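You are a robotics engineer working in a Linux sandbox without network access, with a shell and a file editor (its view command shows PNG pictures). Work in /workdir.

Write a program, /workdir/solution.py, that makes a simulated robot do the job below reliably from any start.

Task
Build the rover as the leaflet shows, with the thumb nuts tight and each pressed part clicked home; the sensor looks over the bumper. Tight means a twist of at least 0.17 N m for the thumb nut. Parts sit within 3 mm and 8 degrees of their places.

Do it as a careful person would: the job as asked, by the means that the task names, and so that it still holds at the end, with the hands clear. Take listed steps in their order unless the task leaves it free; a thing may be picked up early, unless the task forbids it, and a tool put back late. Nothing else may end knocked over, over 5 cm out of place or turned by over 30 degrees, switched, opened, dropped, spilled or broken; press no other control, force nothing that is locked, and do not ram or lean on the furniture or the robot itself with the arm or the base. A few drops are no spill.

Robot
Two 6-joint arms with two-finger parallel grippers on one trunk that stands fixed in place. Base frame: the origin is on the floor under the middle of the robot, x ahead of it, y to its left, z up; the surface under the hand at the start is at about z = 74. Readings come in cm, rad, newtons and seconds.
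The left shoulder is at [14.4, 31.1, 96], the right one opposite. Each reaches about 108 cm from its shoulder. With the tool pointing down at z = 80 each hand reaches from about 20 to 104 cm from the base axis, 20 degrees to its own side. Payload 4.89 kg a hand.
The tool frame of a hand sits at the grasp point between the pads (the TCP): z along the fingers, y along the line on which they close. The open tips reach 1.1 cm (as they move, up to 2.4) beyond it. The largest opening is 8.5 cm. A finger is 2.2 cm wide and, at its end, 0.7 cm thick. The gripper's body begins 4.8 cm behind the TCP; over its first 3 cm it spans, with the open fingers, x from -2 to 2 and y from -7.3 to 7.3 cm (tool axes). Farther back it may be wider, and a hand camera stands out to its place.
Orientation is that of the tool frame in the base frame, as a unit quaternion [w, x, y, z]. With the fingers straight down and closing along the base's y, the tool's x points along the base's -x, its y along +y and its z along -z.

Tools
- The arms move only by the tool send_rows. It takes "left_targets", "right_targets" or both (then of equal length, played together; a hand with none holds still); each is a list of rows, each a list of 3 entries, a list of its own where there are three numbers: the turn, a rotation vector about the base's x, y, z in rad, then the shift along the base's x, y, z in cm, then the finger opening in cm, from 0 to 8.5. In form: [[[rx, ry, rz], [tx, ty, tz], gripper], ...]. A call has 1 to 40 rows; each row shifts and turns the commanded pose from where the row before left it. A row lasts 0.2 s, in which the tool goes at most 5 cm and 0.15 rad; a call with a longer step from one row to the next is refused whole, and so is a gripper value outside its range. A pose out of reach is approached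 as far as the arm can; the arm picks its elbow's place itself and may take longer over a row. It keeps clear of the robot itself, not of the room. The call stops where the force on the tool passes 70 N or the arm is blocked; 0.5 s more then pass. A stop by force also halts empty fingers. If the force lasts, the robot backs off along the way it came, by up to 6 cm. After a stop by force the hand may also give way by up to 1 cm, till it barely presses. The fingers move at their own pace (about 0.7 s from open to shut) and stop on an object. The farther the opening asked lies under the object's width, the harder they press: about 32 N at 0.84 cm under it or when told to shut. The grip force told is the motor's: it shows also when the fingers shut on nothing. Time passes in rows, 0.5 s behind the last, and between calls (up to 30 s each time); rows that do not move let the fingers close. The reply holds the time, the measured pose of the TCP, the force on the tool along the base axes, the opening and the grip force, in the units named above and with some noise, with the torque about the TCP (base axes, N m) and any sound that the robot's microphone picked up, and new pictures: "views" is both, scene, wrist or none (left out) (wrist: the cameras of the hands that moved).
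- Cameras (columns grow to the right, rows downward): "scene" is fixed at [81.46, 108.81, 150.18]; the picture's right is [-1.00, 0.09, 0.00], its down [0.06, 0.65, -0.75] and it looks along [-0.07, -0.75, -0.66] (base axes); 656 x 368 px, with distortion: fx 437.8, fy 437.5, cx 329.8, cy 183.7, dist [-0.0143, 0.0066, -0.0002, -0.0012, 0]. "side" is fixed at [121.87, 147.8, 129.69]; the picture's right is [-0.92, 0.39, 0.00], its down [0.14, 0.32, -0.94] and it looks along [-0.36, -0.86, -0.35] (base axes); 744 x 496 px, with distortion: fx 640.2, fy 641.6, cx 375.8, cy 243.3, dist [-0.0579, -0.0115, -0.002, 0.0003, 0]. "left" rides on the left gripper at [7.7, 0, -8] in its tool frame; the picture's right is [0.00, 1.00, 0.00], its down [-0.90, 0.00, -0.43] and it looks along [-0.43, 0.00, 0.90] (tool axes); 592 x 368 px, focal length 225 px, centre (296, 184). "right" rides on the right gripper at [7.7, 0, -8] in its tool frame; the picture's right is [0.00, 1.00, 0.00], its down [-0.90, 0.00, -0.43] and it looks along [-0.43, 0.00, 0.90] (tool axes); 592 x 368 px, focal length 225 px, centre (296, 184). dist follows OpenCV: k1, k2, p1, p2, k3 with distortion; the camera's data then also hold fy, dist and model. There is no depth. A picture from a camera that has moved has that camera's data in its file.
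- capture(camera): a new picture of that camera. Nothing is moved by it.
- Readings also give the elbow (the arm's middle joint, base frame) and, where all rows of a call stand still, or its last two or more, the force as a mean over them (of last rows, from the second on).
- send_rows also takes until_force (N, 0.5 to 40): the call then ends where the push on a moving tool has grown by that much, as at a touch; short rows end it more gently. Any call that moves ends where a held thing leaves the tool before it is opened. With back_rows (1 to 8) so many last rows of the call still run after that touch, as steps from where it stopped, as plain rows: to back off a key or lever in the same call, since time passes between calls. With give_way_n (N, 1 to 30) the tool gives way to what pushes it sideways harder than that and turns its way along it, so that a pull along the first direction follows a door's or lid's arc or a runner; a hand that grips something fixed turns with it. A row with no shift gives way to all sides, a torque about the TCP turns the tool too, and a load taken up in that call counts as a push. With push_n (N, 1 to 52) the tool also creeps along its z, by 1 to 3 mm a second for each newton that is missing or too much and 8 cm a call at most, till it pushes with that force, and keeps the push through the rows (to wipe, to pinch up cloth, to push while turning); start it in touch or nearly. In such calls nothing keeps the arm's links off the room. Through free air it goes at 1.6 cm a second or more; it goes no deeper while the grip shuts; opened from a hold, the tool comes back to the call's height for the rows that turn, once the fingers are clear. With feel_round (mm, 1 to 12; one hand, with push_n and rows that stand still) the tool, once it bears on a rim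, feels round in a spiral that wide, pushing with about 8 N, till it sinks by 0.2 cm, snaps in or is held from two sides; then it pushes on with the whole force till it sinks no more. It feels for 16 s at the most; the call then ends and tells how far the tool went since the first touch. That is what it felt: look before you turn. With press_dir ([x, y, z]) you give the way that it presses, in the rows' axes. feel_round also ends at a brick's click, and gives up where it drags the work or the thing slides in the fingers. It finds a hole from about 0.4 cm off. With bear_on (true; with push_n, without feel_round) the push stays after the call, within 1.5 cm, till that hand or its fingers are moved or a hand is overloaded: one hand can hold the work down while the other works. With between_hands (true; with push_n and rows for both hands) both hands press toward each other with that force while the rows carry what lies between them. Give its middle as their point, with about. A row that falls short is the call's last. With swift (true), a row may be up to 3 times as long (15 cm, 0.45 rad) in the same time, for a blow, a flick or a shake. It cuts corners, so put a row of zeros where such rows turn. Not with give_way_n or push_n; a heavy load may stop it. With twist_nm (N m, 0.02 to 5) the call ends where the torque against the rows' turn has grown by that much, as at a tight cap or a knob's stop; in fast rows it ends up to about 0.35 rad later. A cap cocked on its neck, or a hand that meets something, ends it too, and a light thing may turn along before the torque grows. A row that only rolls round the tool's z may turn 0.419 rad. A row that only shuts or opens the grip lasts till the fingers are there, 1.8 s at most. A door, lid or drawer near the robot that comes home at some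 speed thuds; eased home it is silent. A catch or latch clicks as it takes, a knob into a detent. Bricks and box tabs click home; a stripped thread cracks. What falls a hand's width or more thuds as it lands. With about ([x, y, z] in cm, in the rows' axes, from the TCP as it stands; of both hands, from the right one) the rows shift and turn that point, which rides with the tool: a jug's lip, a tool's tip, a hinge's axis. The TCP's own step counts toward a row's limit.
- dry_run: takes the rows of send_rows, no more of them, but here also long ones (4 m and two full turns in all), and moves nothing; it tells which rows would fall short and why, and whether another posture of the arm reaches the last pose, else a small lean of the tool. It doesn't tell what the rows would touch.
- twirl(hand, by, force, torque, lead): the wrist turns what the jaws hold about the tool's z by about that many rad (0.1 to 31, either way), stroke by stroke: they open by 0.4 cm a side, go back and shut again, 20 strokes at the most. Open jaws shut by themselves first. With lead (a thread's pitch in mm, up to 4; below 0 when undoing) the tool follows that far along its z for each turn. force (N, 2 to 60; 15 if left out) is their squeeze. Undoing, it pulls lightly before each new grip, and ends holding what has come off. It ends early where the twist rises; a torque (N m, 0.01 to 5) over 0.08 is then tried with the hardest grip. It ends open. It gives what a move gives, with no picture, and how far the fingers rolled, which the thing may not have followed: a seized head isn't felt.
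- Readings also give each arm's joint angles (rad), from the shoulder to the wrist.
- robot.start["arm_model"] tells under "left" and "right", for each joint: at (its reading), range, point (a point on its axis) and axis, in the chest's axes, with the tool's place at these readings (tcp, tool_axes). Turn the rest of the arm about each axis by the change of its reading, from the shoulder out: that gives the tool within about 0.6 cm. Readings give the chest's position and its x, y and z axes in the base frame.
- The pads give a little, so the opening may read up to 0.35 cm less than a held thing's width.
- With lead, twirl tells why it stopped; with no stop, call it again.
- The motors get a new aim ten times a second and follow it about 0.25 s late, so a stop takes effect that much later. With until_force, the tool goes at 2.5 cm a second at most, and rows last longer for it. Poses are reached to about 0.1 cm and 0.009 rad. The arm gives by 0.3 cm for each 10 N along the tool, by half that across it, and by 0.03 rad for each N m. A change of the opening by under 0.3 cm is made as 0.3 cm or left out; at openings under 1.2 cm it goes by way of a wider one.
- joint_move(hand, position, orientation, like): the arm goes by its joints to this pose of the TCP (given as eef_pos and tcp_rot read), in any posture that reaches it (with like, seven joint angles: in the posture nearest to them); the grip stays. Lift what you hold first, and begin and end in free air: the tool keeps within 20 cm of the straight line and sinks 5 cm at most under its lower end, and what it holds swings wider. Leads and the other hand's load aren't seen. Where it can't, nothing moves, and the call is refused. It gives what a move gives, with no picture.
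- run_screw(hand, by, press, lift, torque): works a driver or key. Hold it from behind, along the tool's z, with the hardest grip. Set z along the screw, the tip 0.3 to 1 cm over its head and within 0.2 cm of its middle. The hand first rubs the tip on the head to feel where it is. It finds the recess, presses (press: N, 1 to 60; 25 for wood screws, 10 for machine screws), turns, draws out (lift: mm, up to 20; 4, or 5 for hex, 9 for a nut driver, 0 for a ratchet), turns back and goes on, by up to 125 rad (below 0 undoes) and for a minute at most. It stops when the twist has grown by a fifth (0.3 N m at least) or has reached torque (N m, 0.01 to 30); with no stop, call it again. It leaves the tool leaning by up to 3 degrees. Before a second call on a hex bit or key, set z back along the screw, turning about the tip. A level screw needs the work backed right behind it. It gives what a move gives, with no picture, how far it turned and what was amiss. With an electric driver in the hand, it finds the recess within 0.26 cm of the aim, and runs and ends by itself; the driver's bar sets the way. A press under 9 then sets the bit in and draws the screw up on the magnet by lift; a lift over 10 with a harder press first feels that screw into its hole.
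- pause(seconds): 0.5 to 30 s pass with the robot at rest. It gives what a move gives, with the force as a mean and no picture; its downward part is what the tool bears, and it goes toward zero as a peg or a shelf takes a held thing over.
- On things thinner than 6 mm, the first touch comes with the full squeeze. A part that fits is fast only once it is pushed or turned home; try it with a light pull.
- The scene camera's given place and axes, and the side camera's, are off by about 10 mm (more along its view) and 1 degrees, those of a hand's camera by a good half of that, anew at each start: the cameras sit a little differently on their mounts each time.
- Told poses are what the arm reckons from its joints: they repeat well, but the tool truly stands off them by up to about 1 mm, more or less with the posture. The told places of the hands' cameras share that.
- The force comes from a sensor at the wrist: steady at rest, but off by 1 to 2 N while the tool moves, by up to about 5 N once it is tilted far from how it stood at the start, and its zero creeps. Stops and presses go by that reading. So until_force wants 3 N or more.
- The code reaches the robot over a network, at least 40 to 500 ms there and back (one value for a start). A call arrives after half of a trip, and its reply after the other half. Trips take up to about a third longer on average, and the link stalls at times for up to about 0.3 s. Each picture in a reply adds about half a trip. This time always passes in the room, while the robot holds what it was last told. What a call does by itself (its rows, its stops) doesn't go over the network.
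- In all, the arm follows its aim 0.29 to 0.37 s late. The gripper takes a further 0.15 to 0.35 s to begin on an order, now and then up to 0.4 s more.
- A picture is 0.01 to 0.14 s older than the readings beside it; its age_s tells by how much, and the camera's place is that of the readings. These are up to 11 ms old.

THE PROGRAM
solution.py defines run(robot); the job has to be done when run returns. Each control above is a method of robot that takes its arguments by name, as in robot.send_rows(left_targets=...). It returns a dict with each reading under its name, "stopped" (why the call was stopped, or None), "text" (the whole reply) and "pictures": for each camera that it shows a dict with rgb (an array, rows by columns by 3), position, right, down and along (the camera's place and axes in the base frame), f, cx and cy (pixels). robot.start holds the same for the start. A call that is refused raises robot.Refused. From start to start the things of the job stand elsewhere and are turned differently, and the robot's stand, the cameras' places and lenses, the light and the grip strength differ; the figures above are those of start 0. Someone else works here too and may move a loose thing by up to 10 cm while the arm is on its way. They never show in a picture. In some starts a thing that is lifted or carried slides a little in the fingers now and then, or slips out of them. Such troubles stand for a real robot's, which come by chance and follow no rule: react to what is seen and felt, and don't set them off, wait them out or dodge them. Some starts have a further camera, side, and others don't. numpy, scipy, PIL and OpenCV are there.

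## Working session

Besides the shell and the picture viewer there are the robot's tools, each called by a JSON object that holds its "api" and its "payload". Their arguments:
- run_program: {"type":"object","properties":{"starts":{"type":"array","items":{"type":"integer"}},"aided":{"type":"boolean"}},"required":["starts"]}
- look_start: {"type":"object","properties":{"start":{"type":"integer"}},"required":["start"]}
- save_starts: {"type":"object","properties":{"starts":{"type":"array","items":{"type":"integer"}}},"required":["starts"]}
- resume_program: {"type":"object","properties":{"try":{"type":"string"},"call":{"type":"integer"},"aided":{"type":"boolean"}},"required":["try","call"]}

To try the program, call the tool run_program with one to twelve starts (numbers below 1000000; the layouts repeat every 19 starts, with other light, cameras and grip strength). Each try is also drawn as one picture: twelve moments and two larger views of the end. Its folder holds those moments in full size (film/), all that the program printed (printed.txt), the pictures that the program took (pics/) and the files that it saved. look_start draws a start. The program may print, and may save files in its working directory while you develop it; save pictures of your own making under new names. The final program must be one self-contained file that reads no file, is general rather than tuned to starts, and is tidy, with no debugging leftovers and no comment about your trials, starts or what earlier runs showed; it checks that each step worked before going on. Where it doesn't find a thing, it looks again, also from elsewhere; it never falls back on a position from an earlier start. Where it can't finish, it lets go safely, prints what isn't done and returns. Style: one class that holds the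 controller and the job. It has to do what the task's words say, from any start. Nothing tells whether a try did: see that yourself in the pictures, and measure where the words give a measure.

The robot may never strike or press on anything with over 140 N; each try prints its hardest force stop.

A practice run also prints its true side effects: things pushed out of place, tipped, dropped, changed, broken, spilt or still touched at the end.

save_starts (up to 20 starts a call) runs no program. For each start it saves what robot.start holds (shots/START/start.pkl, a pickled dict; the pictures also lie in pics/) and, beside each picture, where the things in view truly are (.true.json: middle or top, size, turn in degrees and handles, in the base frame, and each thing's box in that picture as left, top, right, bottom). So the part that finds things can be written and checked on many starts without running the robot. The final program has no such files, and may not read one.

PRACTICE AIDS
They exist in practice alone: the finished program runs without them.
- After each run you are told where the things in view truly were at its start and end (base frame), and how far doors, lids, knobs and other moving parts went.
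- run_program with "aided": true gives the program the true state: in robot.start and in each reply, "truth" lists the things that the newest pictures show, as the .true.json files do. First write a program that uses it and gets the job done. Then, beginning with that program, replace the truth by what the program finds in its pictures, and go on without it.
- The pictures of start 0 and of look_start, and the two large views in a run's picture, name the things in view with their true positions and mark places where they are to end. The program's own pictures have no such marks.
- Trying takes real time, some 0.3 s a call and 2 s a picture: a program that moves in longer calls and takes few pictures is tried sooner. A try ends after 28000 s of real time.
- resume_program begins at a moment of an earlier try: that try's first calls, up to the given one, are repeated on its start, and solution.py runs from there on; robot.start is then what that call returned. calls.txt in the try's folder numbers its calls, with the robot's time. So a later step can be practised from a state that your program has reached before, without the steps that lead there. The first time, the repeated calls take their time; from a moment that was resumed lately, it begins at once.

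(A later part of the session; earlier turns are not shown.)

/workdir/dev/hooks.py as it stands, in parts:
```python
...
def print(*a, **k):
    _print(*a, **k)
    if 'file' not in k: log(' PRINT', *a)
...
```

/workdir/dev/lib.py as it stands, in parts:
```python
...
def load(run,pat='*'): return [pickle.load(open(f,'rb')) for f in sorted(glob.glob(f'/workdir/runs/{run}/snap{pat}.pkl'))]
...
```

```bash
cd /workdir; sed -n 260,620p src/f_job.py
```

```text
                views = list(filter(None, [self.look_at(place, 25, *side) for side in ((-1.3, 0), (0, 0), (1.3, 0))]))
                found = find_stray(part.kind, views, self.others(part), place) if len(views) > 1 else None
                if found:
                    part.pose, part.lost, part.trusted = found.pose, False, distance(found.pose, part.pose) < 0.3
                    break
            else:
                raise RuntimeError(f'the {part.kind} was not found again')

    def track_rover(self, view, freedom=STEADY, search=False):
        """Refit the rover, as far as it is built, as one body; False if the view doesn't show it."""
        body = joined(self.rover)
        others = [thing for thing in self.things if not among(thing, self.rover) and not thing.lost]
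        if search:
            hidden = covered(view, others + [view.fingers])
            body = best_match(view, hidden, spun(body, np.arange(36) * TURN / 36), 12, 25)
        fit([body], [view], others, freedom, (3, 1.5, 0.8) if freedom is STEADY else (8, 4, 2, 1, 0.8))
        if body.support < 0.3:
            return False
        change = body.pose @ inverse(self.rover[0].pose)
        for part in self.rover:
            part.pose = change @ part.pose
        return True

    def locate_rover(self):
        """Take a good look at the rover, which may have shifted."""
        for turn in (0, 1.2, -1.2):
            view = self.look_at(apply(self.rover[0].pose, 3 * Z), 25, turn)
            if view and (self.track_rover(view, ON_TABLE) or self.track_rover(view, ON_TABLE, search=True)):
                return
        raise RuntimeError('the rover was not found again')

    def measure_load(self, view):
        """Refit the held part in the fingers; it counts as having slid only if that fits clearly better."""
        part = self.held
        firm, *slid = (placed(part, shifted(part.pose, -way * Z)) for way in (0, 0, 0.4, 0.8))
        fit([firm], [view], self.others(part), HELD_FIRMLY, (1.5, 0.8), axes=view.tool)
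        fit(slid, [view], self.others(part), HELD_LOOSELY, (3, 1.5, 0.8), axes=view.tool)
        firm.support += 0.1 * (distance(firm.pose, part.pose) < 0.15)
        part.pose = max([firm] + slid, key=lambda trial: trial.support).pose
        part.in_hand = inverse(view.tool) @ part.pose

    def sits(self, step, allowed=0.3):
        """Whether the part is seen in its place, give or take so much."""
        for turn in (None, 0.8, -0.8):
            view = self.look() if turn is None else self.look_at(self.target(step)[:3, 3], 20, turn)
            if view and self.track_rover(view, ON_TABLE):
                trial = placed(step.part, self.target(step))
                freedom = IN_PLACE * [1, 1, 1, 1, 1, YAW_PERIODS[step.kind] > 0]
                fit([trial], [view], self.others(step.part), freedom)
                off = inverse(self.target(step)) @ trial.pose
                if trial.support > SEEN and distance(off, np.eye(4)) < allowed and np.linalg.norm(turn_of(off)) < 0.1:
                    step.part.pose, step.part.lost = trial.pose if step.kind == 'deck' else self.target(step), False
                    return True
        return False

    # -------------------------------------------------------------------------------- handling

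    def pick(self, part, grip):
        """Take the part up by this grip; False if it or another thing has turned out to be elsewhere."""
        planned = part.pose
        self.opening['left'] = grip.opening
        self.travel(backed(planned @ grip.pose, 4.5))
        part.lost = not self.shows(part, self.look())
        off = inverse(planned) @ part.pose
        if (any(thing.lost for thing in self.things) or distance(off, np.eye(4)) > 0.6
                or np.linalg.norm(turn_of(off)) > 0.15):
            return False
        tool = part.pose @ grip.pose
        self.go(backed(tool, 3.5))
        part.lost = True
        self.go(tool, stride=0.5, until_force=8)
        self.set_fingers(max(grip.width - 1.2, 0))
        if abs(self.gap() - grip.width + 0.1) > 0.4:
            raise RuntimeError(f'the fingers missed the {part.kind}')
        self.held, part.grip, part.width, part.lost = part, grip, self.gap(), False
        part.in_hand = inverse(self.tool()) @ part.pose
        part.in_hand[1, 3] = inverse(grip.pose)[1, 3]
        lift = 6 if part.kind != 'deck' and above_table(part) > 1.2 else 3
        self.go(shifted(tool, lift * Z), stride=1.0)
        return True

    def let_go(self):
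        """Open the fingers a little and draw back."""
        part, self.held = self.held, None
        part.pose = self.tool() @ part.in_hand
        self.set_fingers(part.grip.release)
        self.go(backed(self.tool(), 4.5), stride=1.5)

    def free_places(self, part):
        """Spots of bare table for the part that the upright hand reaches, the handiest first."""
        spots = SHOULDERS['left'] * [1, 1, 0] + TABLE_HEIGHT * Z + square(86, 58)
        reach = np.linalg.norm(spots[:, :2] - SHOULDERS['left'][:2], axis=1)
        spots = spots[(reach > 45) & (reach < 86)]
        around = spots[:, None] + square(6, 4)
        table = np.zeros(around.shape[:2], bool)
        for view in self.overviews:
            pixels = project(view, around)
            table |= within(view, pixels, 0) & (tint(view, BLUE, pixels) > 0.5)
        cloud = self.obstacles()
        spots = [spot for spot in spots[table.all(1)] if np.linalg.norm((cloud - spot)[:, :2], axis=1).min() > 5]
        ends = np.array([centre_of(part), centre_of(self.rover[0])])
        return sorted(spots, key=lambda spot: np.linalg.norm(ends - spot, axis=1).sum())

    def landing_pose(self, spot, yaw):
        """The tool pose at which the held part, as upright as may be, or a finger meets the table."""
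        part = self.held
        tool = pointing(yaw, landing(part.kind, part.in_hand)[0])
        tool = shifted(tool, spot - centre_of(placed(part, tool @ part.in_hand)))
        gripper = Record(shape=gripper_shape(part.grip.release), pose=tool)
        return shifted(tool, -min(above_table(placed(part, tool @ part.in_hand)), above_table(gripper) - 0.1) * Z)

    def set_down(self, target=None):
        """Put the held part on the table, where a grip from straight above can take it to the target."""
        part, cloud = self.held, self.obstacles()
        part.in_hand = righted(part.kind, part.in_hand, -Z) if part.kind == 'wheel' else part.in_hand
        self.measure_load(self.look())
        for spot in self.free_places(part)[:40]:
            costs = {yaw: grip_cost(shifted(self.landing_pose(spot, yaw), 0.3 * Z), part.grip.release, cloud, 0.5)
                     for yaw in np.arange(12) * TURN / 12}
            for yaw in sorted((yaw for yaw in costs if costs[yaw] < np.inf), key=costs.get):
                tool = self.landing_pose(spot, yaw)
                rest = placed(part, righted(part.kind, tool @ part.in_hand, Z))
                handy = target is None or rest.pose[2, 2] < 0.98 or seating_grips(rest, target, cloud)
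                if handy and room_around(rest, cloud, 2) > 1.5 and self.way_to(shifted(tool, 2 * Z)):
                    self.travel(shifted(tool, 2 * Z))
                    self.measure_load(self.look())
                    tool = self.landing_pose(spot, yaw)
                    self.go(shifted(tool, 0.8 * Z))
                    self.move(shifted(tool, -0.2 * Z), stride=0.1, until_force=3.5)
                    self.let_go()
                    part.pose = righted(part.kind, part.pose, Z)
                    part.lost = part.pose[2, 2] < 0.9
                    part.pose = grounded(placed(part, levelled(part)))
                    return
        raise RuntimeError(f'there is no room to set the {part.kind} down')

    def fetch(self, step):
        """Get the part into the hand, gripped so that it can go to its place."""
        part, target = step.part, self.target(step)
        for _ in range(8):
            self.find_lost()
            cloud = self.obstacles(part)
            grips = seating_grips(part, target, cloud)
            grip = grips[0] if grips else carrying_grip(part, cloud)
            if grip is None:
                part.lost = True
                raise RuntimeError(f'the {part.kind} is out of reach')
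            if self.pick(part, grip):
                if grips:
                    part.in_hand = part.in_hand @ grip.pose @ inverse(grips[1].pose)
                    return
                self.set_down(target)
        raise RuntimeError(f'the {part.kind} could not be taken up')

    # -------------------------------------------------------------------------------- assembling

    def target(self, step):
        return self.all_of(step.base)[0].pose @ step.place

    def line_up(self, step, offset, hover=0.0):
        """Hold the part exactly at this offset from its place; gives the tool pose for the place."""
        part = self.held
        for _ in range(4):
            above = shifted(self.target(step) @ inverse(part.in_hand), offset + hover * Z)
            if distance(above, self.aim['left']) > 1:
                self.travel(shifted(above, 1.5 * Z))
            self.go(above, stride=0.5)
            view = self.look()
            self.measure_load(view)
            if not self.track_rover(view):
                self.locate_rover()
                continue
            tool = self.target(step) @ inverse(part.in_hand)
            if distance(shifted(tool, offset + hover * Z), above) < 0.3:
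                self.go(shifted(tool, offset), stride=0.5)
                return tool
        raise RuntimeError(f'the {part.kind} could not be lined up')

    def sink_to(self, height):
        """Lower the hand till it bears; tells whether it got down to this height."""
        self.move(shifted(self.aim['left'], (height - 0.4 - self.tool()[2, 3]) * Z), stride=0.2, until_force=5)
        return self.tool()[2, 3] < height + 0.35

    def lower_into_place(self, step):
        """Lower the held part into its place, feeling for the way if it catches."""
        for _ in range(3):
            seat = self.line_up(step, (step.entry + 0.5) * Z)[2, 3]
            height = seat + THREAD_LENGTH * (step.kind == 'nut')
            if self.sink_to(height):
                return
            for force, options in ((7, {}), (10, {'feel_round': 4})):
                self.push(force, **options)
                self.push(1, rows=2)
                if self.sink_to(height):
                    return
            self.go(shifted(self.aim['left'], (seat + step.entry + 0.5 - self.tool()[2, 3]) * Z), stride=0.5)
        raise RuntimeError(f'the {step.kind} would not go into its place')

    def slide_onto_shaft(self, step):
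        """Slide the held wheel along its motor's shaft till it bears."""
        for _ in range(3):
            out = self.target(step)[:3, 0]
            tool = self.line_up(step, (step.entry + 0.5) * out, hover=4.0)
            self.move(shifted(tool, -0.15 * out), stride=0.1, until_force=8)
            if (self.tool() - tool)[:3, 3] @ out < 0.4:
                return
            self.go(shifted(tool, (step.entry + 0.5) * out), stride=0.3)
            self.go(shifted(self.aim['left'], 4 * Z), stride=1.0)
        raise RuntimeError('the wheel would not go onto its shaft')

    def press(self, step, forces):
        """Press harder and harder till the part clicks or the fingers slide."""
        height = self.tool()[2, 3]
        for force in forces:
            if not step.fast and height - self.tool()[2, 3] < 0.25:
                self.push(force)
        self.push(1)

    def press_home(self, step):
        """Press on the part with shut fingers; on the controller, behind its buttons."""
        top = apply(self.target(step), [0, 0.4 * (step.kind == 'controller'), step.part.shape.corners[-1, 2]])
        cloud = self.obstacles(step.part)
        tool = min((shifted(pointing(yaw), top + finger_tip(0) * Z) for yaw in np.arange(12) * TURN / 12),
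                   key=lambda tool: grip_cost(tool, 0, cloud, 0.1))
        self.travel(shifted(tool, 3 * Z))
        self.set_fingers(0)
        self.move(shifted(tool, -0.5 * Z), stride=0.25, until_force=5)
        self.press(step, (30, 45))
        self.go(shifted(tool, 3 * Z), stride=1.5)

    def squeeze_home(self, step):
        """Squeeze the wheel against the back of its motor: one finger on its cap, the other between the motors."""
        back = self.target(step) @ frame((0.35 - abs(step.place[0, 3]), 0, 0.6))
        cloud = self.obstacles(step.part, *self.rover)
        tool = min((back @ frame((8.1 / 2, 0, finger_tip(7.4))) @ pointing(s * TURN / 4) for s in SIDES),
                   key=lambda tool: grip_cost(tool, 8.1, cloud, 0.1))
        self.opening['left'] = 8.1
        self.travel(shifted(tool, 2 * Z))
        if not self.move(tool, stride=0.2, until_force=5):
            self.set_fingers(5.5)
            self.set_fingers(8.1)
        self.go(shifted(tool, 4 * Z), stride=1.5)

    def screw_down(self, step):
        """Run the nut down its thread and tighten it."""
        faces, nut = PINCHES['nut'][0], shifted(self.target(step), THREAD_LENGTH * Z)
        grip = min((grip for base in faces.frames for grip in grips_of(faces, base, faces.seating)),
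                   key=lambda grip: abs(posture('left', nut @ grip.pose).roll - FIRST_ROLL))
        tool = nut @ grip.pose
        self.opening['left'] = grip.opening
        self.travel(shifted(tool, 2 * Z))
        for _ in range(6):
            self.go(tool, stride=0.4)
            stopped = self.call('twirl', hand='left', by=31, lead=THREAD_PITCH_MM, torque=0.07)['stopped']
            self.aim['left'] = self.tool()
            if self.gap() < grip.width - 0.6:
                raise RuntimeError('the nut came off its stud')
            if stopped and self.tighten(grip):
                step.fast = True
                break
            tool = shifted(tool, self.tool()[:3, 3] - tool[:3, 3])
        self.go(backed(self.tool(), 4.5), stride=1.5)

    def twist(self):
        return -float(np.dot(self.readings['left_wrist_torque'], self.tool()[:3, 2]))

    def tighten(self, grip):
        """Turn the nut on in small steps, bearing down on it a little; tells whether it came tight."""
        twists = [self.twist()]
        self.set_fingers(0)
        self.push(5, rows=3)
        while twists[-1] - twists[0] < TIGHT_NM and (len(twists) < 5 or twists[-1] > twists[-5] + 0.03):
            self.move(self.aim['left'] @ frame(turn=0.08 * Z))
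            twists.append(self.twist())
        self.push(1, rows=2)
        self.set_fingers(grip.opening)
        return max(twists) - twists[0] > TIGHT_NM - 0.03

    def put_in(self, step):
        """Bring the part to its place and let go of it there."""
        self.fetch(step)
        if step.kind == 'wheel':
            self.slide_onto_shaft(step)
        else:
            self.lower_into_place(step)
            if step.pressed:
                self.press(step, (20, 30, 38))
        self.let_go()

    def install(self, step, again):
        """Take one step of the leaflet, or what is left of it, and check the result."""
        slack = {'nut': THREAD_LENGTH + 0.3, 'wheel': 0.45}.get(step.kind, 0.3)
        nearby = again and distance(step.part.pose, self.target(step)) < 12
        if not step.fast and not (nearby and self.sits(step, slack)):
            step.part.lost |= again
            self.put_in(step)
            if not step.fast and not self.sits(step, slack):
                raise RuntimeError(f'the {step.kind} does not sit in its place')
        if step.pressed or step.kind == 'nut':
            if not step.fast:
                {'wheel': self.squeeze_home, 'nut': self.screw_down}.get(step.kind, self.press_home)(step)
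            if not step.fast:
                raise RuntimeError(f'the {step.kind} did not come fast')
            if not self.sits(step):
                raise RuntimeError(f'the {step.kind} is fast, but not seen in its place')

    def get_clear(self):
        """Draw the hand back, and put down whatever it holds."""
        self.aim['left'] = self.tool()
        if not self.held:
            self.set_fingers(min(self.gap() + 0.6, 8.5))
        self.move(backed(self.tool(), 5), stride=1.0, until_force=15)
        if self.held:
            self.set_down()
        self.set_fingers(8.5)

    def carry_out(self, step):
        """Do a step, recovering from setbacks."""
        self.step = step
        loose = [part for part in self.all_of(step.kind) if not among(part, self.rover)]
        step.part = min(loose, key=lambda part: np.linalg.norm(part.pose[:3, 3] - SHOULDERS['left']))
        for attempt in range(ATTEMPTS):
            try:
                if attempt:
                    self.get_clear()
                    self.locate_rover()
                self.install(step, again=attempt > 0)
                self.rover.append(step.part)
                return
            except RuntimeError as setback:
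                print(f'Setback: {setback}.')
        raise RuntimeError(f'the {step.kind} could not be fitted')

    def withdraw(self):
        """Leave the hand empty, open and well away from the table."""
        try:
            self.get_clear()
        except RuntimeError:
            if self.held:
                self.move(shifted(self.aim['left'], -20 * Z), stride=0.5, until_force=5)
                self.let_go()
        self.go(drawn_in('left', shifted(self.aim['left'], (105 - self.aim['left'][2, 3]) * Z), 25))

    def build(self):
        try:
            self.survey()
            while self.steps:
                self.carry_out(self.steps[0])
                self.steps.pop(0)
            print('The rover is built.')
        except RuntimeError as trouble:
            print(f'Stopped, as {trouble}. Not done: {", ".join(step.kind for step in self.steps)}.')
        try:
            self.withdraw()
        except RuntimeError as trouble:
            print(f'The hand could not be withdrawn: {trouble}.')


def run(robot):
    RoverBuilder(robot).build()
```

```bash
cd /workdir; cat dev/hooks.py dev/build.py dev/sv.py dev/sh.py; cat dev/lg; nproc
```

```text
# ================================================================ development hooks
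import pickle as _pk, time as _time, os as _os, traceback as _tb, glob as _glob
np.set_printoptions(precision=2, suppress=True, linewidth=200)
_W = {}; _T0 = _time.time(); _LOG = open('log.txt', 'a'); _N = {'call': 0, 'snap': 0}
def log(*a):
    print(*a, file=_LOG, flush=True)
def _p(T): return f'{T[:3,3]} r{np.degrees(turn_of(T)).round(1)}'
_B = RoverBuilder
_SKIP = {'stopped', 'text', 't', 'pictures', 'truth', 'taken', 'chest position', 'chest axes'}
_call0 = _B.call
def _call(self, control, **k):
    w0 = _time.time(); r = _call0(self, control, **k); _N['call'] += 1; _W[control] = _W.get(control, 0) + _time.time() - w0
    if control == 'capture':
        cam = k['camera']; p = dict(r['pictures'][cam]); p['truth'] = r.get('truth')
        p.update(mount=self.mount, gap=self.gap(), things=[(t.kind, t.pose) for t in self.things], held=None if not self.held else ([t is self.held for t in self.things].index(True), self.held.in_hand))
        p['jpg'] = cv2.imencode('.png', p.pop('rgb'))[1]
        _pk.dump(p, open(f"s{_N['call']:04d}.pkl", 'wb')); log(f"  #{_N['call']} look")
    else:
        h = 'right' if 'right_targets' in k or k.get('hand') == 'right' else 'left'
        extra = {a: b for a, b in r.items() if a not in _SKIP and not a.startswith(('left_', 'right_')) and 'joints allow' not in a}
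        extra = {a[-22:]: b for a, b in extra.items() if not a.startswith('stopped in')}
        opts = {a: b for a, b in k.items() if not a.endswith('targets')}
        rows = k.get(h + '_targets', [])
        log(f"  #{_N['call']} t{r.get('t')} {control[:5]} {h[0]} n{len(rows)} {np.sum([x[1] for x in rows],0) if rows else ''} {opts or ''} -> {r[h+'_eef_pos']} F{np.array(r[h+'_contact_force']).round(1)} M{np.array(r[h+'_wrist_torque'])} g{r[h+'_finger_gap']}/{r[h+'_grip_force']}", extra or '', 'STOP ' + r['stopped'][29:90] if r['stopped'] else '')
    return r
_B.call = _call
def _wrap(name, before=None, after=None):
    f = getattr(_B, name, None)
    if f is None: return
    def g(self, *a, **k):
        m = before(self, *a, **k) if before else None
        r = f(self, *a, **k)
        if after: after(self, m, r, *a, **k)
        return r
    setattr(_B, name, g)
def _moved(self, m, r, goal, hand='left', *a, **k):
    T = self.tool(hand); e = T[:3, 3] - goal[:3, 3]
    log(f'      err {e} {turn_of(T @ inverse(goal)).round(3).tolist()}')
if VERBOSE: _wrap('move', None, _moved)
_FIT = {}
_fit0 = fit
def fit(things, *a, **k):
    before = things[0].pose; _fit0(things, *a, **k); _FIT.update(sup=things[0].support, d=inverse(before) @ things[0].pose)
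def _f(): return f"sup{_FIT['sup']:.2f} d {_p(_FIT['d'])}"
_wrap('shows', None, lambda s, m, r, t, *a, **k: log(f' shows {t.kind} {r} {_f()}'))
_KIND = {'gear motor':'motor','rover battery':'battery','spacer':'spacer','rover deck':'deck','motor clip':'clip','rover wheel':'wheel','bumper':'bumper','thumb nut':'nut'}
def _true(s, t):
    c = [np.array(x['centre']) for x in s.readings.get('truth') or [] if _KIND.get(x['name'], x['name'].split()[-1].replace('aerial', 'antenna')) == t.kind]
    return f"true{min((x - centre_of(t) for x in c), key=np.linalg.norm) @ s.tool()[:3, :3]}" if c else ''
_wrap('measure_load', lambda s, *a: s.held.in_hand, lambda s, m, r, *a: log(f' load {s.held.kind} d {(s.held.in_hand - m)[:3,3]} r{np.degrees(turn_of(s.held.in_hand @ inverse(m))).round(1)}', _true(s, s.held), 'SLID' if distance(s.held.in_hand, m) > .2 else ''))
_wrap('sink_to', None, lambda s, m, r, h: log(f' sink {s.held.kind} {s.tool()[2,3] - h:.2f}'))
_wrap('track_rover', None, lambda s, m, r, *a, **k: log(f' track {r} {_f()}', k or ''))
_TW = []
_wrap('twist', None, lambda s, m, r: _TW.append(r))
_wrap('tighten', lambda s, *a: _TW.clear(), lambda s, m, r, *a: log(f' TIGHTEN {r} {np.array(_TW) - _TW[0]} grip{s.readings["left_grip_force"]}'))
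_print = print
def print(*a, **k):
    _print(*a, **k)
    if 'file' not in k: log(' PRINT', *a)
_wrap('pick', lambda s, p, g: log(f' pick {p.kind} at {p.pose[:3,3]} up{p.pose[2,2]:.2f} w{g.width} lean{np.degrees(lean_of(p.pose @ g.pose)):.0f} spare{posture("left", p.pose @ g.pose).spare:.1f} roll{posture("left", p.pose @ g.pose).roll:.1f}'))
_wrap('find_lost', lambda s: [log(f' LOST {t.kind} {t.pose[:3,3]}') for t in s.things if t.lost])
_fs0 = find_stray
def find_stray(kind, views, known, near):
    r = _fs0(kind, views, known, near); log(f' STRAY {kind} near {near} views{len(views)}', r and f'{centre_of(r)} up{r.pose[2,2]:.2f} low{above_table(r):.2f} like{r.likeness:.2f}'); return r
_wrap('sits', None, lambda s, m, r, st, *a: log(f' SITS {st.kind} {r} {_f()} fast {st.fast}'))
_wrap('press_home', lambda s, *a: log(' FINGERTIPS'))
def _surveyed(s, *a):
    log('mount', _p(s.mount))
    for t in s.things: log(f'   {t.kind} {t.pose[:3,3]} {np.degrees(heading(t.pose[:3,0])):.0f} like{getattr(t,"likeness",0):.2f} sup{getattr(t,"support",0):.2f}')
_wrap('survey', None, _surveyed)
def _save(s, tag):
    d = {k: v for k, v in vars(s).items() if k not in ('robot', 'readings', 'survey')}
    d['overviews'] = [Record(**{k: v for k, v in vars(o).items() if k not in ('rgb', 'opponent', 'depth')}) for o in d['overviews']]
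    _pk.dump((d, _N['call']), open(f'state_{tag}.pkl', 'wb')); log(f"== {tag} after call {_N['call']} cpu {_time.process_time():.0f} wall {_time.time() - _T0:.0f}")
_wrap('carry_out', lambda s, st: _save(s, f'{19 - len(s.steps):02d}_{st.kind}'))
_wrap('build', None, lambda s, m, r: _save(s, 'end'))
def restore(robot, path):
    b = _B(robot); d, n = _pk.load(open(_glob.glob('/workdir/runs/' + path)[0], 'rb')); _N['call'] = n
    steps = b.steps; vars(b).update(d); b.steps = steps[-len(d['steps']):]
    for t in b.things: t.shape = SHAPES[t.kind]
    b.survey = lambda: None
    return b
import sys,glob
# build.py [final | script.py] 
s=''.join(open(f).read() for f in sorted(glob.glob('/workdir/src/[a-z]_*.py')))
if sys.argv[1:]!=['final']:
    s+='\nVERBOSE=%s\n'%('-v' in sys.argv)+open('/workdir/dev/hooks.py').read()
    for f in sys.argv[1:]:
        if f.endswith('.py'): s+='\n'+open(f).read()
open('/workdir/solution.py','w').write(s); compile(s,'s','exec')
# offline replay of the survey on stored pictures; prints the weakest accepted / strongest rejected likeness
import sys,os; os.environ['PARTS']='a b c d f'; sys.path.insert(0,'/workdir/dev')
from lib import *
from multiprocessing import Pool
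if os.environ.get('PATCH'): import lib; vars(lib)['os']=os; exec(open(os.environ['PATCH']).read(),vars(lib)); make_view=lib.make_view; find=lib.find; fit=lib.fit
cv2.setNumThreads(1)
def one(d):
    n0=[int(l.split()[4]) for l in open(d+'/log.txt') if l.startswith('==')][0]
    ps=[]
    for f in sorted(glob.glob(d+'/s0*.pkl')):
        if int(f[-8:-4])<=n0:
            p=pickle.load(open(f,'rb')); p['rgb']=cv2.imdecode(p['jpg'],1); ps.append(p)
    views=[make_view(p,np.eye(4),p['gap']) for p in ps]; things=[]; out=[]
    def stock(kind,count,vs):
        f=find(kind,vs,things); l=[t.likeness for t in f]+[0]*4
        things.extend(f[:count]); out.append((kind,l[count-1],l[count]))
    stock('chassis',1,views[:2]); things.append(find_leaflet(views[:2],things,things[0].pose[:3,3]))
    vs=views[:6]; fit(things,vs,things,ON_TABLE,(10,6,3,2),calibrate=True)
    for k,c in KIT.items():
        stock(k,c,vs)
        if k=='bumper': fit(things,vs,things,ON_TABLE,(4,2,1),calibrate=True)
    fit(things,vs,things,ON_TABLE,(3,2,1,.8),calibrate=True)
    return d[14:],out,np.mean([t.support for t in things])
if __name__=='__main__':
    ds=sorted(d for a in sys.argv[1:] for d in glob.glob(f'/workdir/runs/{a}*'))
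    with Pool(2) as P: R=P.map(one,ds,1)
    for k,(kind,_,_) in enumerate(R[0][1]):
        a=np.array([r[1][k][1:] for r in R]); o=a[:,0].argsort()[:3]
        print(f'{kind:11s} mean {a[:,0].mean():.2f} worst',' '.join(f'{a[i,0]:.2f}({R[i][0][-2:]})' for i in o),f' rival {a[:,1].max():.2f}({R[a[:,1].argmax()][0][-2:]}) margin {(a[:,0]-a[:,1]).min():.2f}')
    print('support %.3f'%np.mean([r[2] for r in R]))
# sh.py run call... [box=margin|x0,y0,x1,y1] [sc=..] [only=kind,kind] : snapshots with model overlay
import sys,os; sys.path.insert(0,'/workdir/dev'); os.environ.setdefault('PARTS','a b c d e')
from lib import *
def snap(run,n):
    p=pickle.load(open(glob.glob(f'/workdir/runs/{run}*/s{int(n):04d}.pkl')[0],'rb')); p['rgb']=cv2.imdecode(p['jpg'],1)
    v=make_view(p,p['mount'],p['gap']); ts=[make_thing(k,T) for k,T in p['things']]
    held=None
    if p['held']: held=ts[p['held'][0]]; held.in_hand=p['held'][1]; held.pose=v.tool@held.in_hand
    return v,ts,held
if __name__=='__main__':
    o=dict(a.split('=') for a in sys.argv[2:] if '=' in a); ims=[]
    for a in [a for a in sys.argv[2:] if '=' not in a]:
        run,n=a.split(':') if ':' in a else (sys.argv[1],a)
        v,ts,held=snap(run,n)
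        only=[t for t in ts if in_sight(v,t) and ('only' not in o or t.kind in o['only'].split(','))]
        im=overlay(v,only,ts,tuple(map(int,o['box'].split(','))) if 'box' in o else None,float(o.get('sc',1)))
        cv2.putText(im,a,(4,14),0,.5,(0,255,255),1); ims.append(im)
    tile(ims,int(o.get('cols',2)))
#!/bin/bash
# short log: touches, sounds, fits
grep -E "${2:-until_force': 5|push_n': ([2-9]|1[0-9])|heard|^ [a-zA-Z]|==|twirl|rror}" /workdir/runs/$1*/log.txt | sed -e 's/send_ l //; s/ STOP : the force on the tool changed.*/ TOUCH/; s/M\[[^]]*\] //; s/  */ /g' | cut -c1-${3:-200}
2
```

```bash
cd /workdir; grep -nE "^==|PRINT|LOST|STRAY|TIGHTEN|SITS|twirl| pick |SLID| sink" runs/021_start40/log.txt | sed -n '/nut/,$p' | cut -c1-260 | head -70
```

```text
437:== 12_nut after call 297 cpu 77 wall 781
438: pick nut at [46.78 16.31 74.  ] up1.00 w2.5 lean0 spare45.1 roll0.1
446: PRINT Setback: the nut slipped out of the fingers.
454: LOST nut [46.84 16.33 77.05]
461: STRAY nut near [46.84 16.33 75.  ] views3 [46.46 13.49 74.6 ] up1.00 low-0.00 like0.82
462: pick nut at [46.46 13.49 74.  ] up1.00 w2.5 lean0 spare43.7 roll1.4
479: sink nut 0.87
483: sink nut -0.41
488: SITS nut True sup0.37 d [ 0.14 -0.02 -0.13] r[ 0.1 -0.3 -0. ] fast False
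491:  #337 t673.3 twirl l n0  {'hand': 'left', 'by': 31, 'lead': 0.8, 'torque': 0.07} -> [86.52, 38.01, 83.21] F[ 0.  -2.3  0. ] M[0.34 0.02 0.  ] g0.0/29.6 {'fingers rolled': 10.297, 'strokes': 4} STOP 
492: PRINT Setback: the nut came off its stud.
501: SITS nut True sup0.65 d [ 0.18 -0.03 -0.15] r[-0.1 -0.1 -0. ] fast False
504:  #346 t710.4 twirl l n0  {'hand': 'left', 'by': 31, 'lead': 0.8, 'torque': 0.07} -> [86.47, 38.01, 83.23] F[ 0.  -0.9  1.7] M[ 0.15  0.03 -0.01] g0.0/30.2 {'fingers rolled': 4.014, 'strokes': 2} STOP 
505: PRINT Setback: the nut came off its stud.
514: SITS nut True sup0.57 d [ 0.16 -0.04 -0.15] r[-0.2 -0.1  0. ] fast False
517:  #355 t744.8 twirl l n0  {'hand': 'left', 'by': 31, 'lead': 0.8, 'torque': 0.07} -> [86.58, 38.05, 83.2] F[-0.8 -1.7  0.5] M[ 0.25 -0.1   0.  ] g0.0/29.5 {'fingers rolled': 2.251, 'strokes': 2} STOP 
518: PRINT Setback: the nut came off its stud.
527: SITS nut True sup0.55 d [ 0.13 -0.03 -0.14] r[-0.2 -0.1 -0. ] fast False
530:  #364 t780.5 twirl l n0  {'hand': 'left', 'by': 31, 'lead': 0.8, 'torque': 0.07} -> [86.62, 38.11, 83.24] F[-0.7 -1.4  0.7] M[ 0.22 -0.08  0.  ] g0.0/29.5 {'fingers rolled': 4.014, 'strokes': 2} STOP 
531: PRINT Setback: the nut came off its stud.
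532: PRINT Stopped, as the nut could not be fitted. Not done: nut, nut, nut, sensor, controller, beacon, antenna.
537:== end after call 368 cpu 86 wall 1164
```

```bash
cd /workdir; grep -nE "^==|PRINT|LOST|STRAY|SITS| pick |SLID" runs/021_start46/log.txt | cut -c1-200 | head -40; echo; grep -nE "^==|PRINT|LOST|STRAY|SITS| pick |SLID" runs/021_start50/log.txt | cut -c1-200 | tail -28; ls runs/021_start46 | head -30
```

```text
43:== 00_motor after call 18 cpu 20 wall 101
44: pick motor at [96.97 43.26 74.  ] up1.00 w2.4 lean0 spare1.2 roll-0.7
66: SITS motor True sup0.63 d [ 0.07  0.12 -0.12] r[2.  0.  0.1] fast False
67:== 01_motor after call 34 cpu 21 wall 129
68: pick motor at [104.04  38.02  74.  ] up1.00 w2.4 lean20 spare1.6 roll-0.5
72: LOST motor [104.04  38.02  74.  ]
83: STRAY motor near [104.06  38.04  75.  ] views3 [112.74  36.74  75.2 ] up1.00 low-0.00 like0.67
84: PRINT Setback: the motor is out of reach.
91: LOST motor [112.72  36.72  74.  ]
106: STRAY motor near [ 39.6  -18.92  75.5 ] views3 None
115: PRINT Setback: the motor was not found again.
122: LOST motor [112.72  36.72  74.  ]
137: STRAY motor near [ 39.27 -19.46  75.5 ] views3 None
148: PRINT Setback: the motor was not found again.
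155: LOST motor [112.72  36.72  74.  ]
173: PRINT Setback: the motor was not found again.
180: LOST motor [112.72  36.72  74.  ]
196: STRAY motor near [ 39.09 -18.99  75.5 ] views3 None
206: PRINT Setback: the motor was not found again.
207: PRINT Stopped, as the motor could not be fitted. Not done: motor, clip, clip, wheel, wheel, bumper, battery, spacer, spacer, spacer, deck, nut, nut, nut, sensor, controller, beacon, antenna.
212:== end after call 157 cpu 76 wall 428

446: pick nut at [45.22 15.91 74.  ] up1.00 w2.5 lean0 spare46.2 roll0.1
466: SITS nut True sup0.55 d [-0.08  0.11  0.27] r[0.6 1.2 0. ] fast False
487: SITS nut True sup0.47 d [-0.01 -0.02  0.01] r[0.5 0.1 0. ] fast True
488:== 13_nut after call 333 cpu 47 wall 1180
489: pick nut at [50.84 20.55 74.  ] up1.00 w2.5 lean0 spare43.5 roll-0.1
509: SITS nut True sup0.59 d [-0.09  0.13  0.25] r[0.7 0.6 0. ] fast False
529: SITS nut True sup0.46 d [ 0.02 -0.01  0.05] r[ 0.5 -0.1 -0. ] fast True
530:== 14_nut after call 364 cpu 49 wall 1495
531: pick nut at [47.51 11.29 74.  ] up1.00 w2.5 lean0 spare41.5 roll0.0
551: SITS nut True sup0.47 d [-0.11  0.12  0.22] r[0.5 0.2 0. ] fast False
573: SITS nut True sup0.48 d [-0.03 -0.01  0.01] r[ 0.5 -0.1 -0. ] fast True
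574:== 15_sensor after call 397 cpu 52 wall 1791
575: pick sensor at [43.1   5.78 74.  ] up1.00 w4.2 lean0 spare41.2 roll-0.0
585: PRINT Setback: the sensor slipped out of the fingers.
592: LOST sensor [50.97 12.83 81.49]
599: STRAY sensor near [50.75 12.95 75.  ] views3 [50.1   7.1  75.09] up0.02 low-0.00 like0.68
600: PRINT Setback: the sensor is out of reach.
607: LOST sensor [48.76  7.5  74.82]
614: STRAY sensor near [50.1  7.1 75. ] views3 [50.09  7.11 75.1 ] up0.02 low0.00 like0.71
615: PRINT Setback: the sensor is out of reach.
622: LOST sensor [48.75  7.51 74.81]
629: STRAY sensor near [50.09  7.11 75.  ] views3 [50.09  7.12 75.1 ] up0.02 low0.00 like0.72
630: PRINT Setback: the sensor is out of reach.
637: LOST sensor [48.76  7.53 74.82]
645: STRAY sensor near [50.09  7.12 75.  ] views3 [50.08  7.1  75.07] up0.01 low0.00 like0.72
646: PRINT Setback: the sensor is out of reach.
647: PRINT Stopped, as the sensor could not be fitted. Not done: sensor, controller, beacon, antenna.
652:== end after call 454 cpu 99 wall 1953
calls.txt
film
film.png
log.txt
pics
printed.txt
s0004.pkl
s0006.pkl
s0008.pkl
s0010.pkl
s0012.pkl
s0014.pkl
s0016.pkl
s0018.pkl
s0020.pkl
s0029.pkl
s0034.pkl
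s0036.pkl
s0040.pkl
s0043.pkl
s0046.pkl
s0051.pkl
s0054.pkl
s0057.pkl
s0059.pkl
s0061.pkl
s0063.pkl
s0065.pkl
s0067.pkl
s0069.pkl
```

```bash
cd /workdir; sed -n 462,505p runs/021_start40/log.txt | cut -c1-250; grep -n "twirl" runs/021_start50/log.txt runs/021_start39/log.txt | cut -c1-260 | head -20; ls runs/021_start40 | tr '\n' ' ' | tail -c 900
```

```text
 pick nut at [46.46 13.49 74.  ] up1.00 w2.5 lean0 spare43.7 roll1.4
  #316 t597.8 send_ l n17 [-0.64 -3.07 -9.73]  -> [46.47, 13.55, 81.14] F[ 0.6 -2.5 -0.2] M[ 0.35  0.11 -0.01] g3.84/0.0  
  #317 look
 shows nut True sup0.52 d [ 0.   -0.01 -0.  ] r[-0.  0. -0.]
  #318 t599.2 send_ l n1 [ 0.   -0.01 -1.  ]  -> [46.44, 13.54, 80.14] F[-0.3 -1.5 -0.4] M[ 0.23 -0.03 -0.01] g3.84/0.0  
  #319 t601.5 send_ l n7 [ 0.  -0.  -3.5] {'until_force': 8} -> [46.5, 13.53, 76.65] F[ 0.1 -1.8  0.4] M[0.26 0.05 0.  ] g3.84/0.0  
  #320 t603.1 send_ l n1 [0. 0. 0.]  -> [46.5, 13.54, 76.65] F[-0.1 -2.   0.5] M[0.3  0.02 0.01] g2.48/37.0  
  #321 t604.6 send_ l n3 [0. 0. 3.]  -> [46.43, 13.55, 79.62] F[ 0.2 -1.5 -0.5] M[0.2  0.05 0.01] g2.48/36.2  
  #322 t606.3 send_ l n3 [0.   0.   5.33]  -> [46.43, 13.54, 84.99] F[-0.5 -1.9 -0.4] M[ 0.3  -0.06 -0.02] g2.48/36.7  
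  #323 t611.0 send_ l n19 [40.15 24.45  0.6 ]  -> [86.51, 38.06, 85.53] F[-0.5 -2.8 -1.3] M[ 0.38 -0.06  0.  ] g2.48/36.8  
  #324 t612.0 send_ l n1 [ 0.11 -0.13  0.07]  -> [86.66, 37.95, 85.6] F[-0.7 -1.7  0. ] M[ 0.22 -0.07 -0.01] g2.48/36.5  
  #325 t613.5 send_ l n3 [ 0.   0.  -1.5]  -> [86.7, 37.95, 84.16] F[-0.7 -1.1  0.2] M[ 0.18 -0.08  0.02] g2.48/36.5  
  #326 look
 load nut d [-0.03  0.01 -0.  ] r[-0. -0. -0.] true[ 0.03 -0.   -0.  ] 
 track True sup0.58 d [ 0.03  0.02 -0.  ] r[ 0. -0.  0.] 
  #327 t615.1 send_ l n1 [-0.05 -0.04 -0.  ]  -> [86.58, 37.86, 84.14] F[ 0.  -1.9 -0.3] M[ 0.28  0.01 -0.01] g2.48/36.9  
  #328 t617.0 send_ l n10 [ 0.    0.   -1.91] {'until_force': 5} -> [86.57, 37.85, 83.5] F[-0.1 -1.1  0.9] M[ 0.18  0.04 -0.01] g2.48/36.7  STOP  the force on the tool changed by as much as was asked; the c
 sink nut 0.87
  #329 t618.8 send_ l n5 [0 0 0] {'push_n': 7} -> [86.59, 37.85, 83.49] F[-1.3 -1.3  5.9] M[0.22 0.03 0.01] g2.48/37.0  
  #330 t620.1 send_ l n2 [0 0 0] {'push_n': 1} -> [86.62, 37.93, 83.21] F[ 0.1 -1.5 -0.4] M[ 0.31 -0.01 -0.03] g2.48/36.9  
  #331 t621.9 send_ l n5 [ 0.    0.   -0.98] {'until_force': 5} -> [86.64, 37.92, 82.22] F[-0.2 -2.2  0.2] M[ 0.32 -0.03 -0.02] g2.48/37.5  
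 sink nut -0.41
  #332 t623.4 send_ l n1 [0. 0. 0.]  -> [86.64, 37.92, 82.23] F[-0.4 -2.4  0.3] M[ 0.34 -0.04 -0.01] g3.19/0.1  
  #333 t625.0 send_ l n4 [0.03 0.01 4.5 ]  -> [86.63, 37.91, 86.78] F[-1.2 -1.6 -0.2] M[ 0.23 -0.16 -0.01] g3.19/0.0  
  #334 look
 track True sup0.59 d [ 0.   -0.01 -0.  ] r[ 0. -0.  0.] 
 SITS nut True sup0.37 d [ 0.14 -0.02 -0.13] r[ 0.1 -0.3 -0. ] fast False
  #335 t628.6 send_ l n10 [-0.01 -0.02 -2.09]  -> [86.66, 37.88, 84.68] F[-0.2 -1.3 -0.1] M[0.2  0.02 0.01] g3.81/0.1  
  #336 t630.5 send_ l n5 [ 0.  0. -2.]  -> [86.67, 37.89, 82.63] F[-0.2 -1.8  0.9] M[0.25 0.   0.01] g3.81/0.1  
  #337 t673.3 twirl l n0  {'hand': 'left', 'by': 31, 'lead': 0.8, 'torque': 0.07} -> [86.52, 38.01, 83.21] F[ 0.  -2.3  0. ] M[0.34 0.02 0.  ] g0.0/29.6 {'fingers rolled': 10.297, 'strokes': 4} STOP 
 PRINT Setback: the nut came off its stud.
  #338 t675.4 send_ l n1 [0. 0. 0.]  -> [86.52, 38.0, 83.21] F[-0.3 -2.1  0. ] M[ 0.31 -0.02  0.  ] g0.59/0.1  
  #339 t678.2 send_ l n5 [0.02 0.01 5.  ] {'until_force': 15} -> [86.54, 37.98, 88.18] F[-0.3 -1.4 -0.4] M[ 0.22 -0.03 -0.02] g0.59/0.0  
  #340 t680.3 send_ l n1 [0. 0. 0.]  -> [86.55, 37.97, 88.17] F[-0.2 -1.5 -0.4] M[ 0.22 -0.02 -0.02] g8.53/0.1  
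  #341 t682.4 send_ l n6 [-1.63 -6.3   4.69]  -> [84.9, 31.74, 92.82] F[-0.3 -1.7 -0.4] M[ 0.26 -0.02 -0.01] g8.53/0.2  
  #342 look
 track True sup0.58 d [-0.05 -0.05  0.  ] r[ 0.  -0.   0.1] 
  #343 look
 track True sup0.58 d [ 0. -0. -0.] r[ 0. -0. -0.] 
 SITS nut True sup0.65 d [ 0.18 -0.03 -0.15] r[-0.1 -0.1 -0. ] fast False
  #344 t687.3 send_ l n12 [ 1.76  6.27 -8.26]  -> [86.7, 37.93, 84.56] F[-1.1 -2.4 -0.4] M[ 0.37 -0.14  0.01] g3.81/0.1  
  #345 t689.1 send_ l n5 [ 0.  0. -2.]  -> [86.68, 37.92, 82.6] F[-0.2 -1.9  0.5] M[ 0.29  0.   -0.01] g3.81/0.0  
  #346 t710.4 twirl l n0  {'hand': 'left', 'by': 31, 'lead': 0.8, 'torque': 0.07} -> [86.47, 38.01, 83.23] F[ 0.  -0.9  1.7] M[ 0.15  0.03 -0.01] g0.0/30.2 {'fingers rolled': 4.014, 'strokes': 2} STOP 
 PRINT Setback: the nut came off its stud.
runs/021_start50/log.txt:469:  #318 t659.4 twirl l n0  {'hand': 'left', 'by': 31, 'lead': 0.8, 'torque': 0.07} -> [77.19, 37.99, 82.54] F[-0.2  0.2  0.1] M[-0.04 -0.04  0.02] g3.72/0.1 {'fingers rolled': 19.548, 'strokes': 7} 
runs/021_start50/log.txt:471:  #320 t740.2 twirl l n0  {'hand': 'left', 'by': 31, 'lead': 0.8, 'torque': 0.07} -> [77.2, 38.03, 82.46] F[ 0.8 -0.5  0.2] M[0.04 0.12 0.02] g3.77/0.1 {'fingers rolled': 17.68, 'strokes': 8} STOP o the torque asked for
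runs/021_start50/log.txt:512:  #350 t853.7 twirl l n0  {'hand': 'left', 'by': 31, 'lead': 0.8, 'torque': 0.07} -> [72.84, 29.92, 82.39] F[ 0.1  0.1 -0.2] M[-0.05  0.04  0.02] g3.79/0.0 {'fingers rolled': 19.722, 'strokes': 7} 
runs/021_start50/log.txt:514:  #352 t936.2 twirl l n0  {'hand': 'left', 'by': 31, 'lead': 0.8, 'torque': 0.07} -> [72.9, 29.87, 82.21] F[-0.2  0.2 -0.6] M[-0.04 -0.03  0.01] g3.72/0.1 {'fingers rolled': 17.855, 'strokes': 8} STOP o the torque asked for
runs/021_start50/log.txt:554:  #381 t1050.3 twirl l n0  {'hand': 'left', 'by': 31, 'lead': 0.8, 'torque': 0.07} -> [86.37, 27.88, 82.4] F[ 0.4 -0.7  0.4] M[0.08 0.04 0.02] g3.77/0.0 {'fingers rolled': 19.722, 'strokes': 7} 
runs/021_start50/log.txt:556:  #383 t1131.3 twirl l n0  {'hand': 'left', 'by': 31, 'lead': 0.8, 'torque': 0.07} -> [86.33, 27.88, 82.2] F[ 0.6 -0.4 -0.4] M[0.02 0.09 0.03] g3.77/0.0 {'fingers rolled': 17.855, 'strokes': 8} STOP o the torque asked for
runs/021_start39/log.txt:473:  #322 t604.4 twirl l n0  {'hand': 'left', 'by': 31, 'lead': 0.8, 'torque': 0.07} -> [83.91, 37.2, 82.37] F[-0.4  0.8  0.5] M[-0.13 -0.05  0.02] g3.75/0.0 {'fingers rolled': 19.722, 'strokes': 7} 
runs/021_start39/log.txt:475:  #324 t684.9 twirl l n0  {'hand': 'left', 'by': 31, 'lead': 0.8, 'torque': 0.07} -> [83.89, 37.11, 82.1] F[ 0.5  0.5 -0.1] M[-0.08  0.08  0.04] g3.73/0.1 {'fingers rolled': 17.872, 'strokes': 8} STOP o the torque asked for
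runs/021_start39/log.txt:515:  #353 t790.7 twirl l n0  {'hand': 'left', 'by': 31, 'lead': 0.8, 'torque': 0.07} -> [76.76, 31.43, 82.45] F[-0.4  0.2  0.8] M[-0.05 -0.03  0.  ] g3.73/0.0 {'fingers rolled': 19.722, 'strokes': 7} 
runs/021_start39/log.txt:517:  #355 t869.6 twirl l n0  {'hand': 'left', 'by': 31, 'lead': 0.8, 'torque': 0.07} -> [76.75, 31.41, 82.32] F[-0.1  0.2  0.7] M[-0.03  0.    0.04] g3.73/0.1 {'fingers rolled': 17.872, 'strokes': 8} STOP o the torque asked for
runs/021_start39/log.txt:555:  #382 t971.3 twirl l n0  {'hand': 'left', 'by': 31, 'lead': 0.8, 'torque': 0.07} -> [88.22, 24.0, 82.52] F[ 0.4  0.8 -0.3] M[-0.11  0.04  0.04] g3.75/0.1 {'fingers rolled': 19.548, 'strokes': 7} 
runs/021_start39/log.txt:557:  #384 t1051.8 twirl l n0  {'hand': 'left', 'by': 31, 'lead': 0.8, 'torque': 0.07} -> [88.24, 23.97, 82.29] F[ 0.   0.6 -0.7] M[-0.09  0.01  0.03] g3.8/0.1 {'fingers rolled': 18.151, 'strokes': 8} STOP o the torque asked for
runs/021_start39/log.txt:570:  #396 t1078.1 twirl l n0  {'hand': 'left', 'by': 31, 'lead': 0.8, 'torque': 0.07} -> [88.26, 24.01, 82.14] F[ 0.5  0.3 -0.3] M[-0.04  0.06  0.03] g3.73/0.1 {'fingers rolled': 0.0, 'strokes': 2} STOP o the torque asked for
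7.pkl s0032.pkl s0034.pkl s0039.pkl s0043.pkl s0049.pkl s0058.pkl s0066.pkl s0070.pkl s0079.pkl s0086.pkl s0090.pkl s0099.pkl s0106.pkl s0110.pkl s0115.pkl s0117.pkl s0123.pkl s0132.pkl s0137.pkl s0145.pkl s0149.pkl s0154.pkl s0156.pkl s0162.pkl s0169.pkl s0174.pkl s0180.pkl s0184.pkl s0191.pkl s0199.pkl s0203.pkl s0208.pkl s0210.pkl s0216.pkl s0225.pkl s0230.pkl s0234.pkl s0242.pkl s0247.pkl s0251.pkl s0258.pkl s0263.pkl s0267.pkl s0275.pkl s0280.pkl s0284.pkl s0292.pkl s0297.pkl s0299.pkl s0309.pkl s0311.pkl s0313.pkl s0315.pkl s0317.pkl s0326.pkl s0334.pkl s0342.pkl s0343.pkl s0351.pkl s0352.pkl s0360.pkl s0361.pkl solution.py state_00_motor.pkl state_01_motor.pkl state_02_clip.pkl state_03_clip.pkl state_04_wheel.pkl state_05_wheel.pkl state_06_bumper.pkl state_07_battery.pkl state_08_spacer.pkl state_09_spacer.pkl state_10_spacer.pkl state_11_deck.pkl state_12_nut.pkl state_end.pkl 
```

```bash
cd /workdir; PARTS='a b c' python3 dev/sh.py x 021_start40:317 021_start40:326 021_start40:334 021_start40:343 only=nut box=196,90,396,260 sc=3 cols=2; sed -n 330,340p runs/021_start40/calls.txt | cut -c1-300; python3 - <<'E'
import pickle
for n in (317,326,334,343,361):
    p=pickle.load(open(f'runs/021_start40/s{n:04d}.pkl','rb'))
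    print(n,[ {k:v for k,v in t.items() if k not in('box',)} for t in p['truth'] if 'nut' in t['name']][:3])
E
```

```text
330 620.1 s send_rows
331 621.9 s send_rows
332 623.4 s send_rows
333 625.0 s send_rows
334 625.2 s capture
335 628.6 s send_rows
336 630.5 s send_rows
337 673.3 s twirl
338 675.4 s send_rows
339 678.2 s send_rows
340 680.3 s send_rows
317 [{'name': 'thumb nut', 'centre': [58.6, 19.2, 74.6], 'size': [2.5, 2.5, 1.2], 'yaw': -146.0, 'tilt': 0, 'foot_top_z': [74.0, 75.2]}, {'name': 'thumb nut', 'centre': [46.5, 13.5, 74.6], 'size': [2.5, 2.5, 1.2], 'yaw': 114.0, 'tilt': 180, 'foot_top_z': [74.0, 75.2]}, {'name': 'thumb nut', 'centre': [46.3, 10.5, 74.6], 'size': [2.5, 2.5, 1.2], 'yaw': -147.0, 'tilt': 0, 'foot_top_z': [74.0, 75.2]}]
326 [{'name': 'thumb nut', 'centre': [58.6, 19.2, 74.6], 'size': [2.5, 2.5, 1.2], 'yaw': -146.0, 'tilt': 0, 'foot_top_z': [74.0, 75.2]}, {'name': 'thumb nut', 'centre': [86.7, 37.9, 82.1], 'size': [2.5, 2.5, 1.2], 'yaw': -138.0, 'tilt': 180, 'foot_top_z': [81.5, 82.7]}, {'name': 'thumb nut', 'centre': [46.3, 10.5, 74.6], 'size': [2.5, 2.5, 1.2], 'yaw': -147.0, 'tilt': 0, 'foot_top_z': [74.0, 75.2]}]
334 [{'name': 'thumb nut', 'centre': [58.6, 19.2, 74.6], 'size': [2.5, 2.5, 1.2], 'yaw': -146.0, 'tilt': 0, 'foot_top_z': [74.0, 75.2]}, {'name': 'thumb nut', 'centre': [86.7, 37.9, 80.0], 'size': [2.5, 2.5, 1.2], 'yaw': -138.0, 'tilt': 180, 'foot_top_z': [79.4, 80.6]}, {'name': 'thumb nut', 'centre': [46.3, 10.5, 74.6], 'size': [2.5, 2.5, 1.2], 'yaw': -147.0, 'tilt': 0, 'foot_top_z': [74.0, 75.2]}]
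343 [{'name': 'thumb nut', 'centre': [58.6, 19.2, 74.6], 'size': [2.5, 2.5, 1.2], 'yaw': -146.0, 'tilt': 0, 'foot_top_z': [74.0, 75.2]}, {'name': 'thumb nut', 'centre': [86.6, 38.0, 80.0], 'size': [2.5, 2.5, 1.2], 'yaw': -4.0, 'tilt': 180, 'foot_top_z': [79.4, 80.6]}, {'name': 'thumb nut', 'centre': [46.3, 10.5, 74.6], 'size': [2.5, 2.5, 1.2], 'yaw': -147.0, 'tilt': 0, 'foot_top_z': [74.0, 75.2]}]
361 [{'name': 'thumb nut', 'centre': [58.6, 19.2, 74.6], 'size': [2.5, 2.5, 1.2], 'yaw': -146.0, 'tilt': 0, 'foot_top_z': [74.0, 75.2]}, {'name': 'thumb nut', 'centre': [86.7, 38.1, 80.0], 'size': [2.5, 2.5, 1.2], 'yaw': 1.0, 'tilt': 180, 'foot_top_z': [79.4, 80.6]}, {'name': 'thumb nut', 'centre': [46.3, 10.5, 74.6], 'size': [2.5, 2.5, 1.2], 'yaw': -147.0, 'tilt': 0, 'foot_top_z': [74.0, 75.2]}]
```

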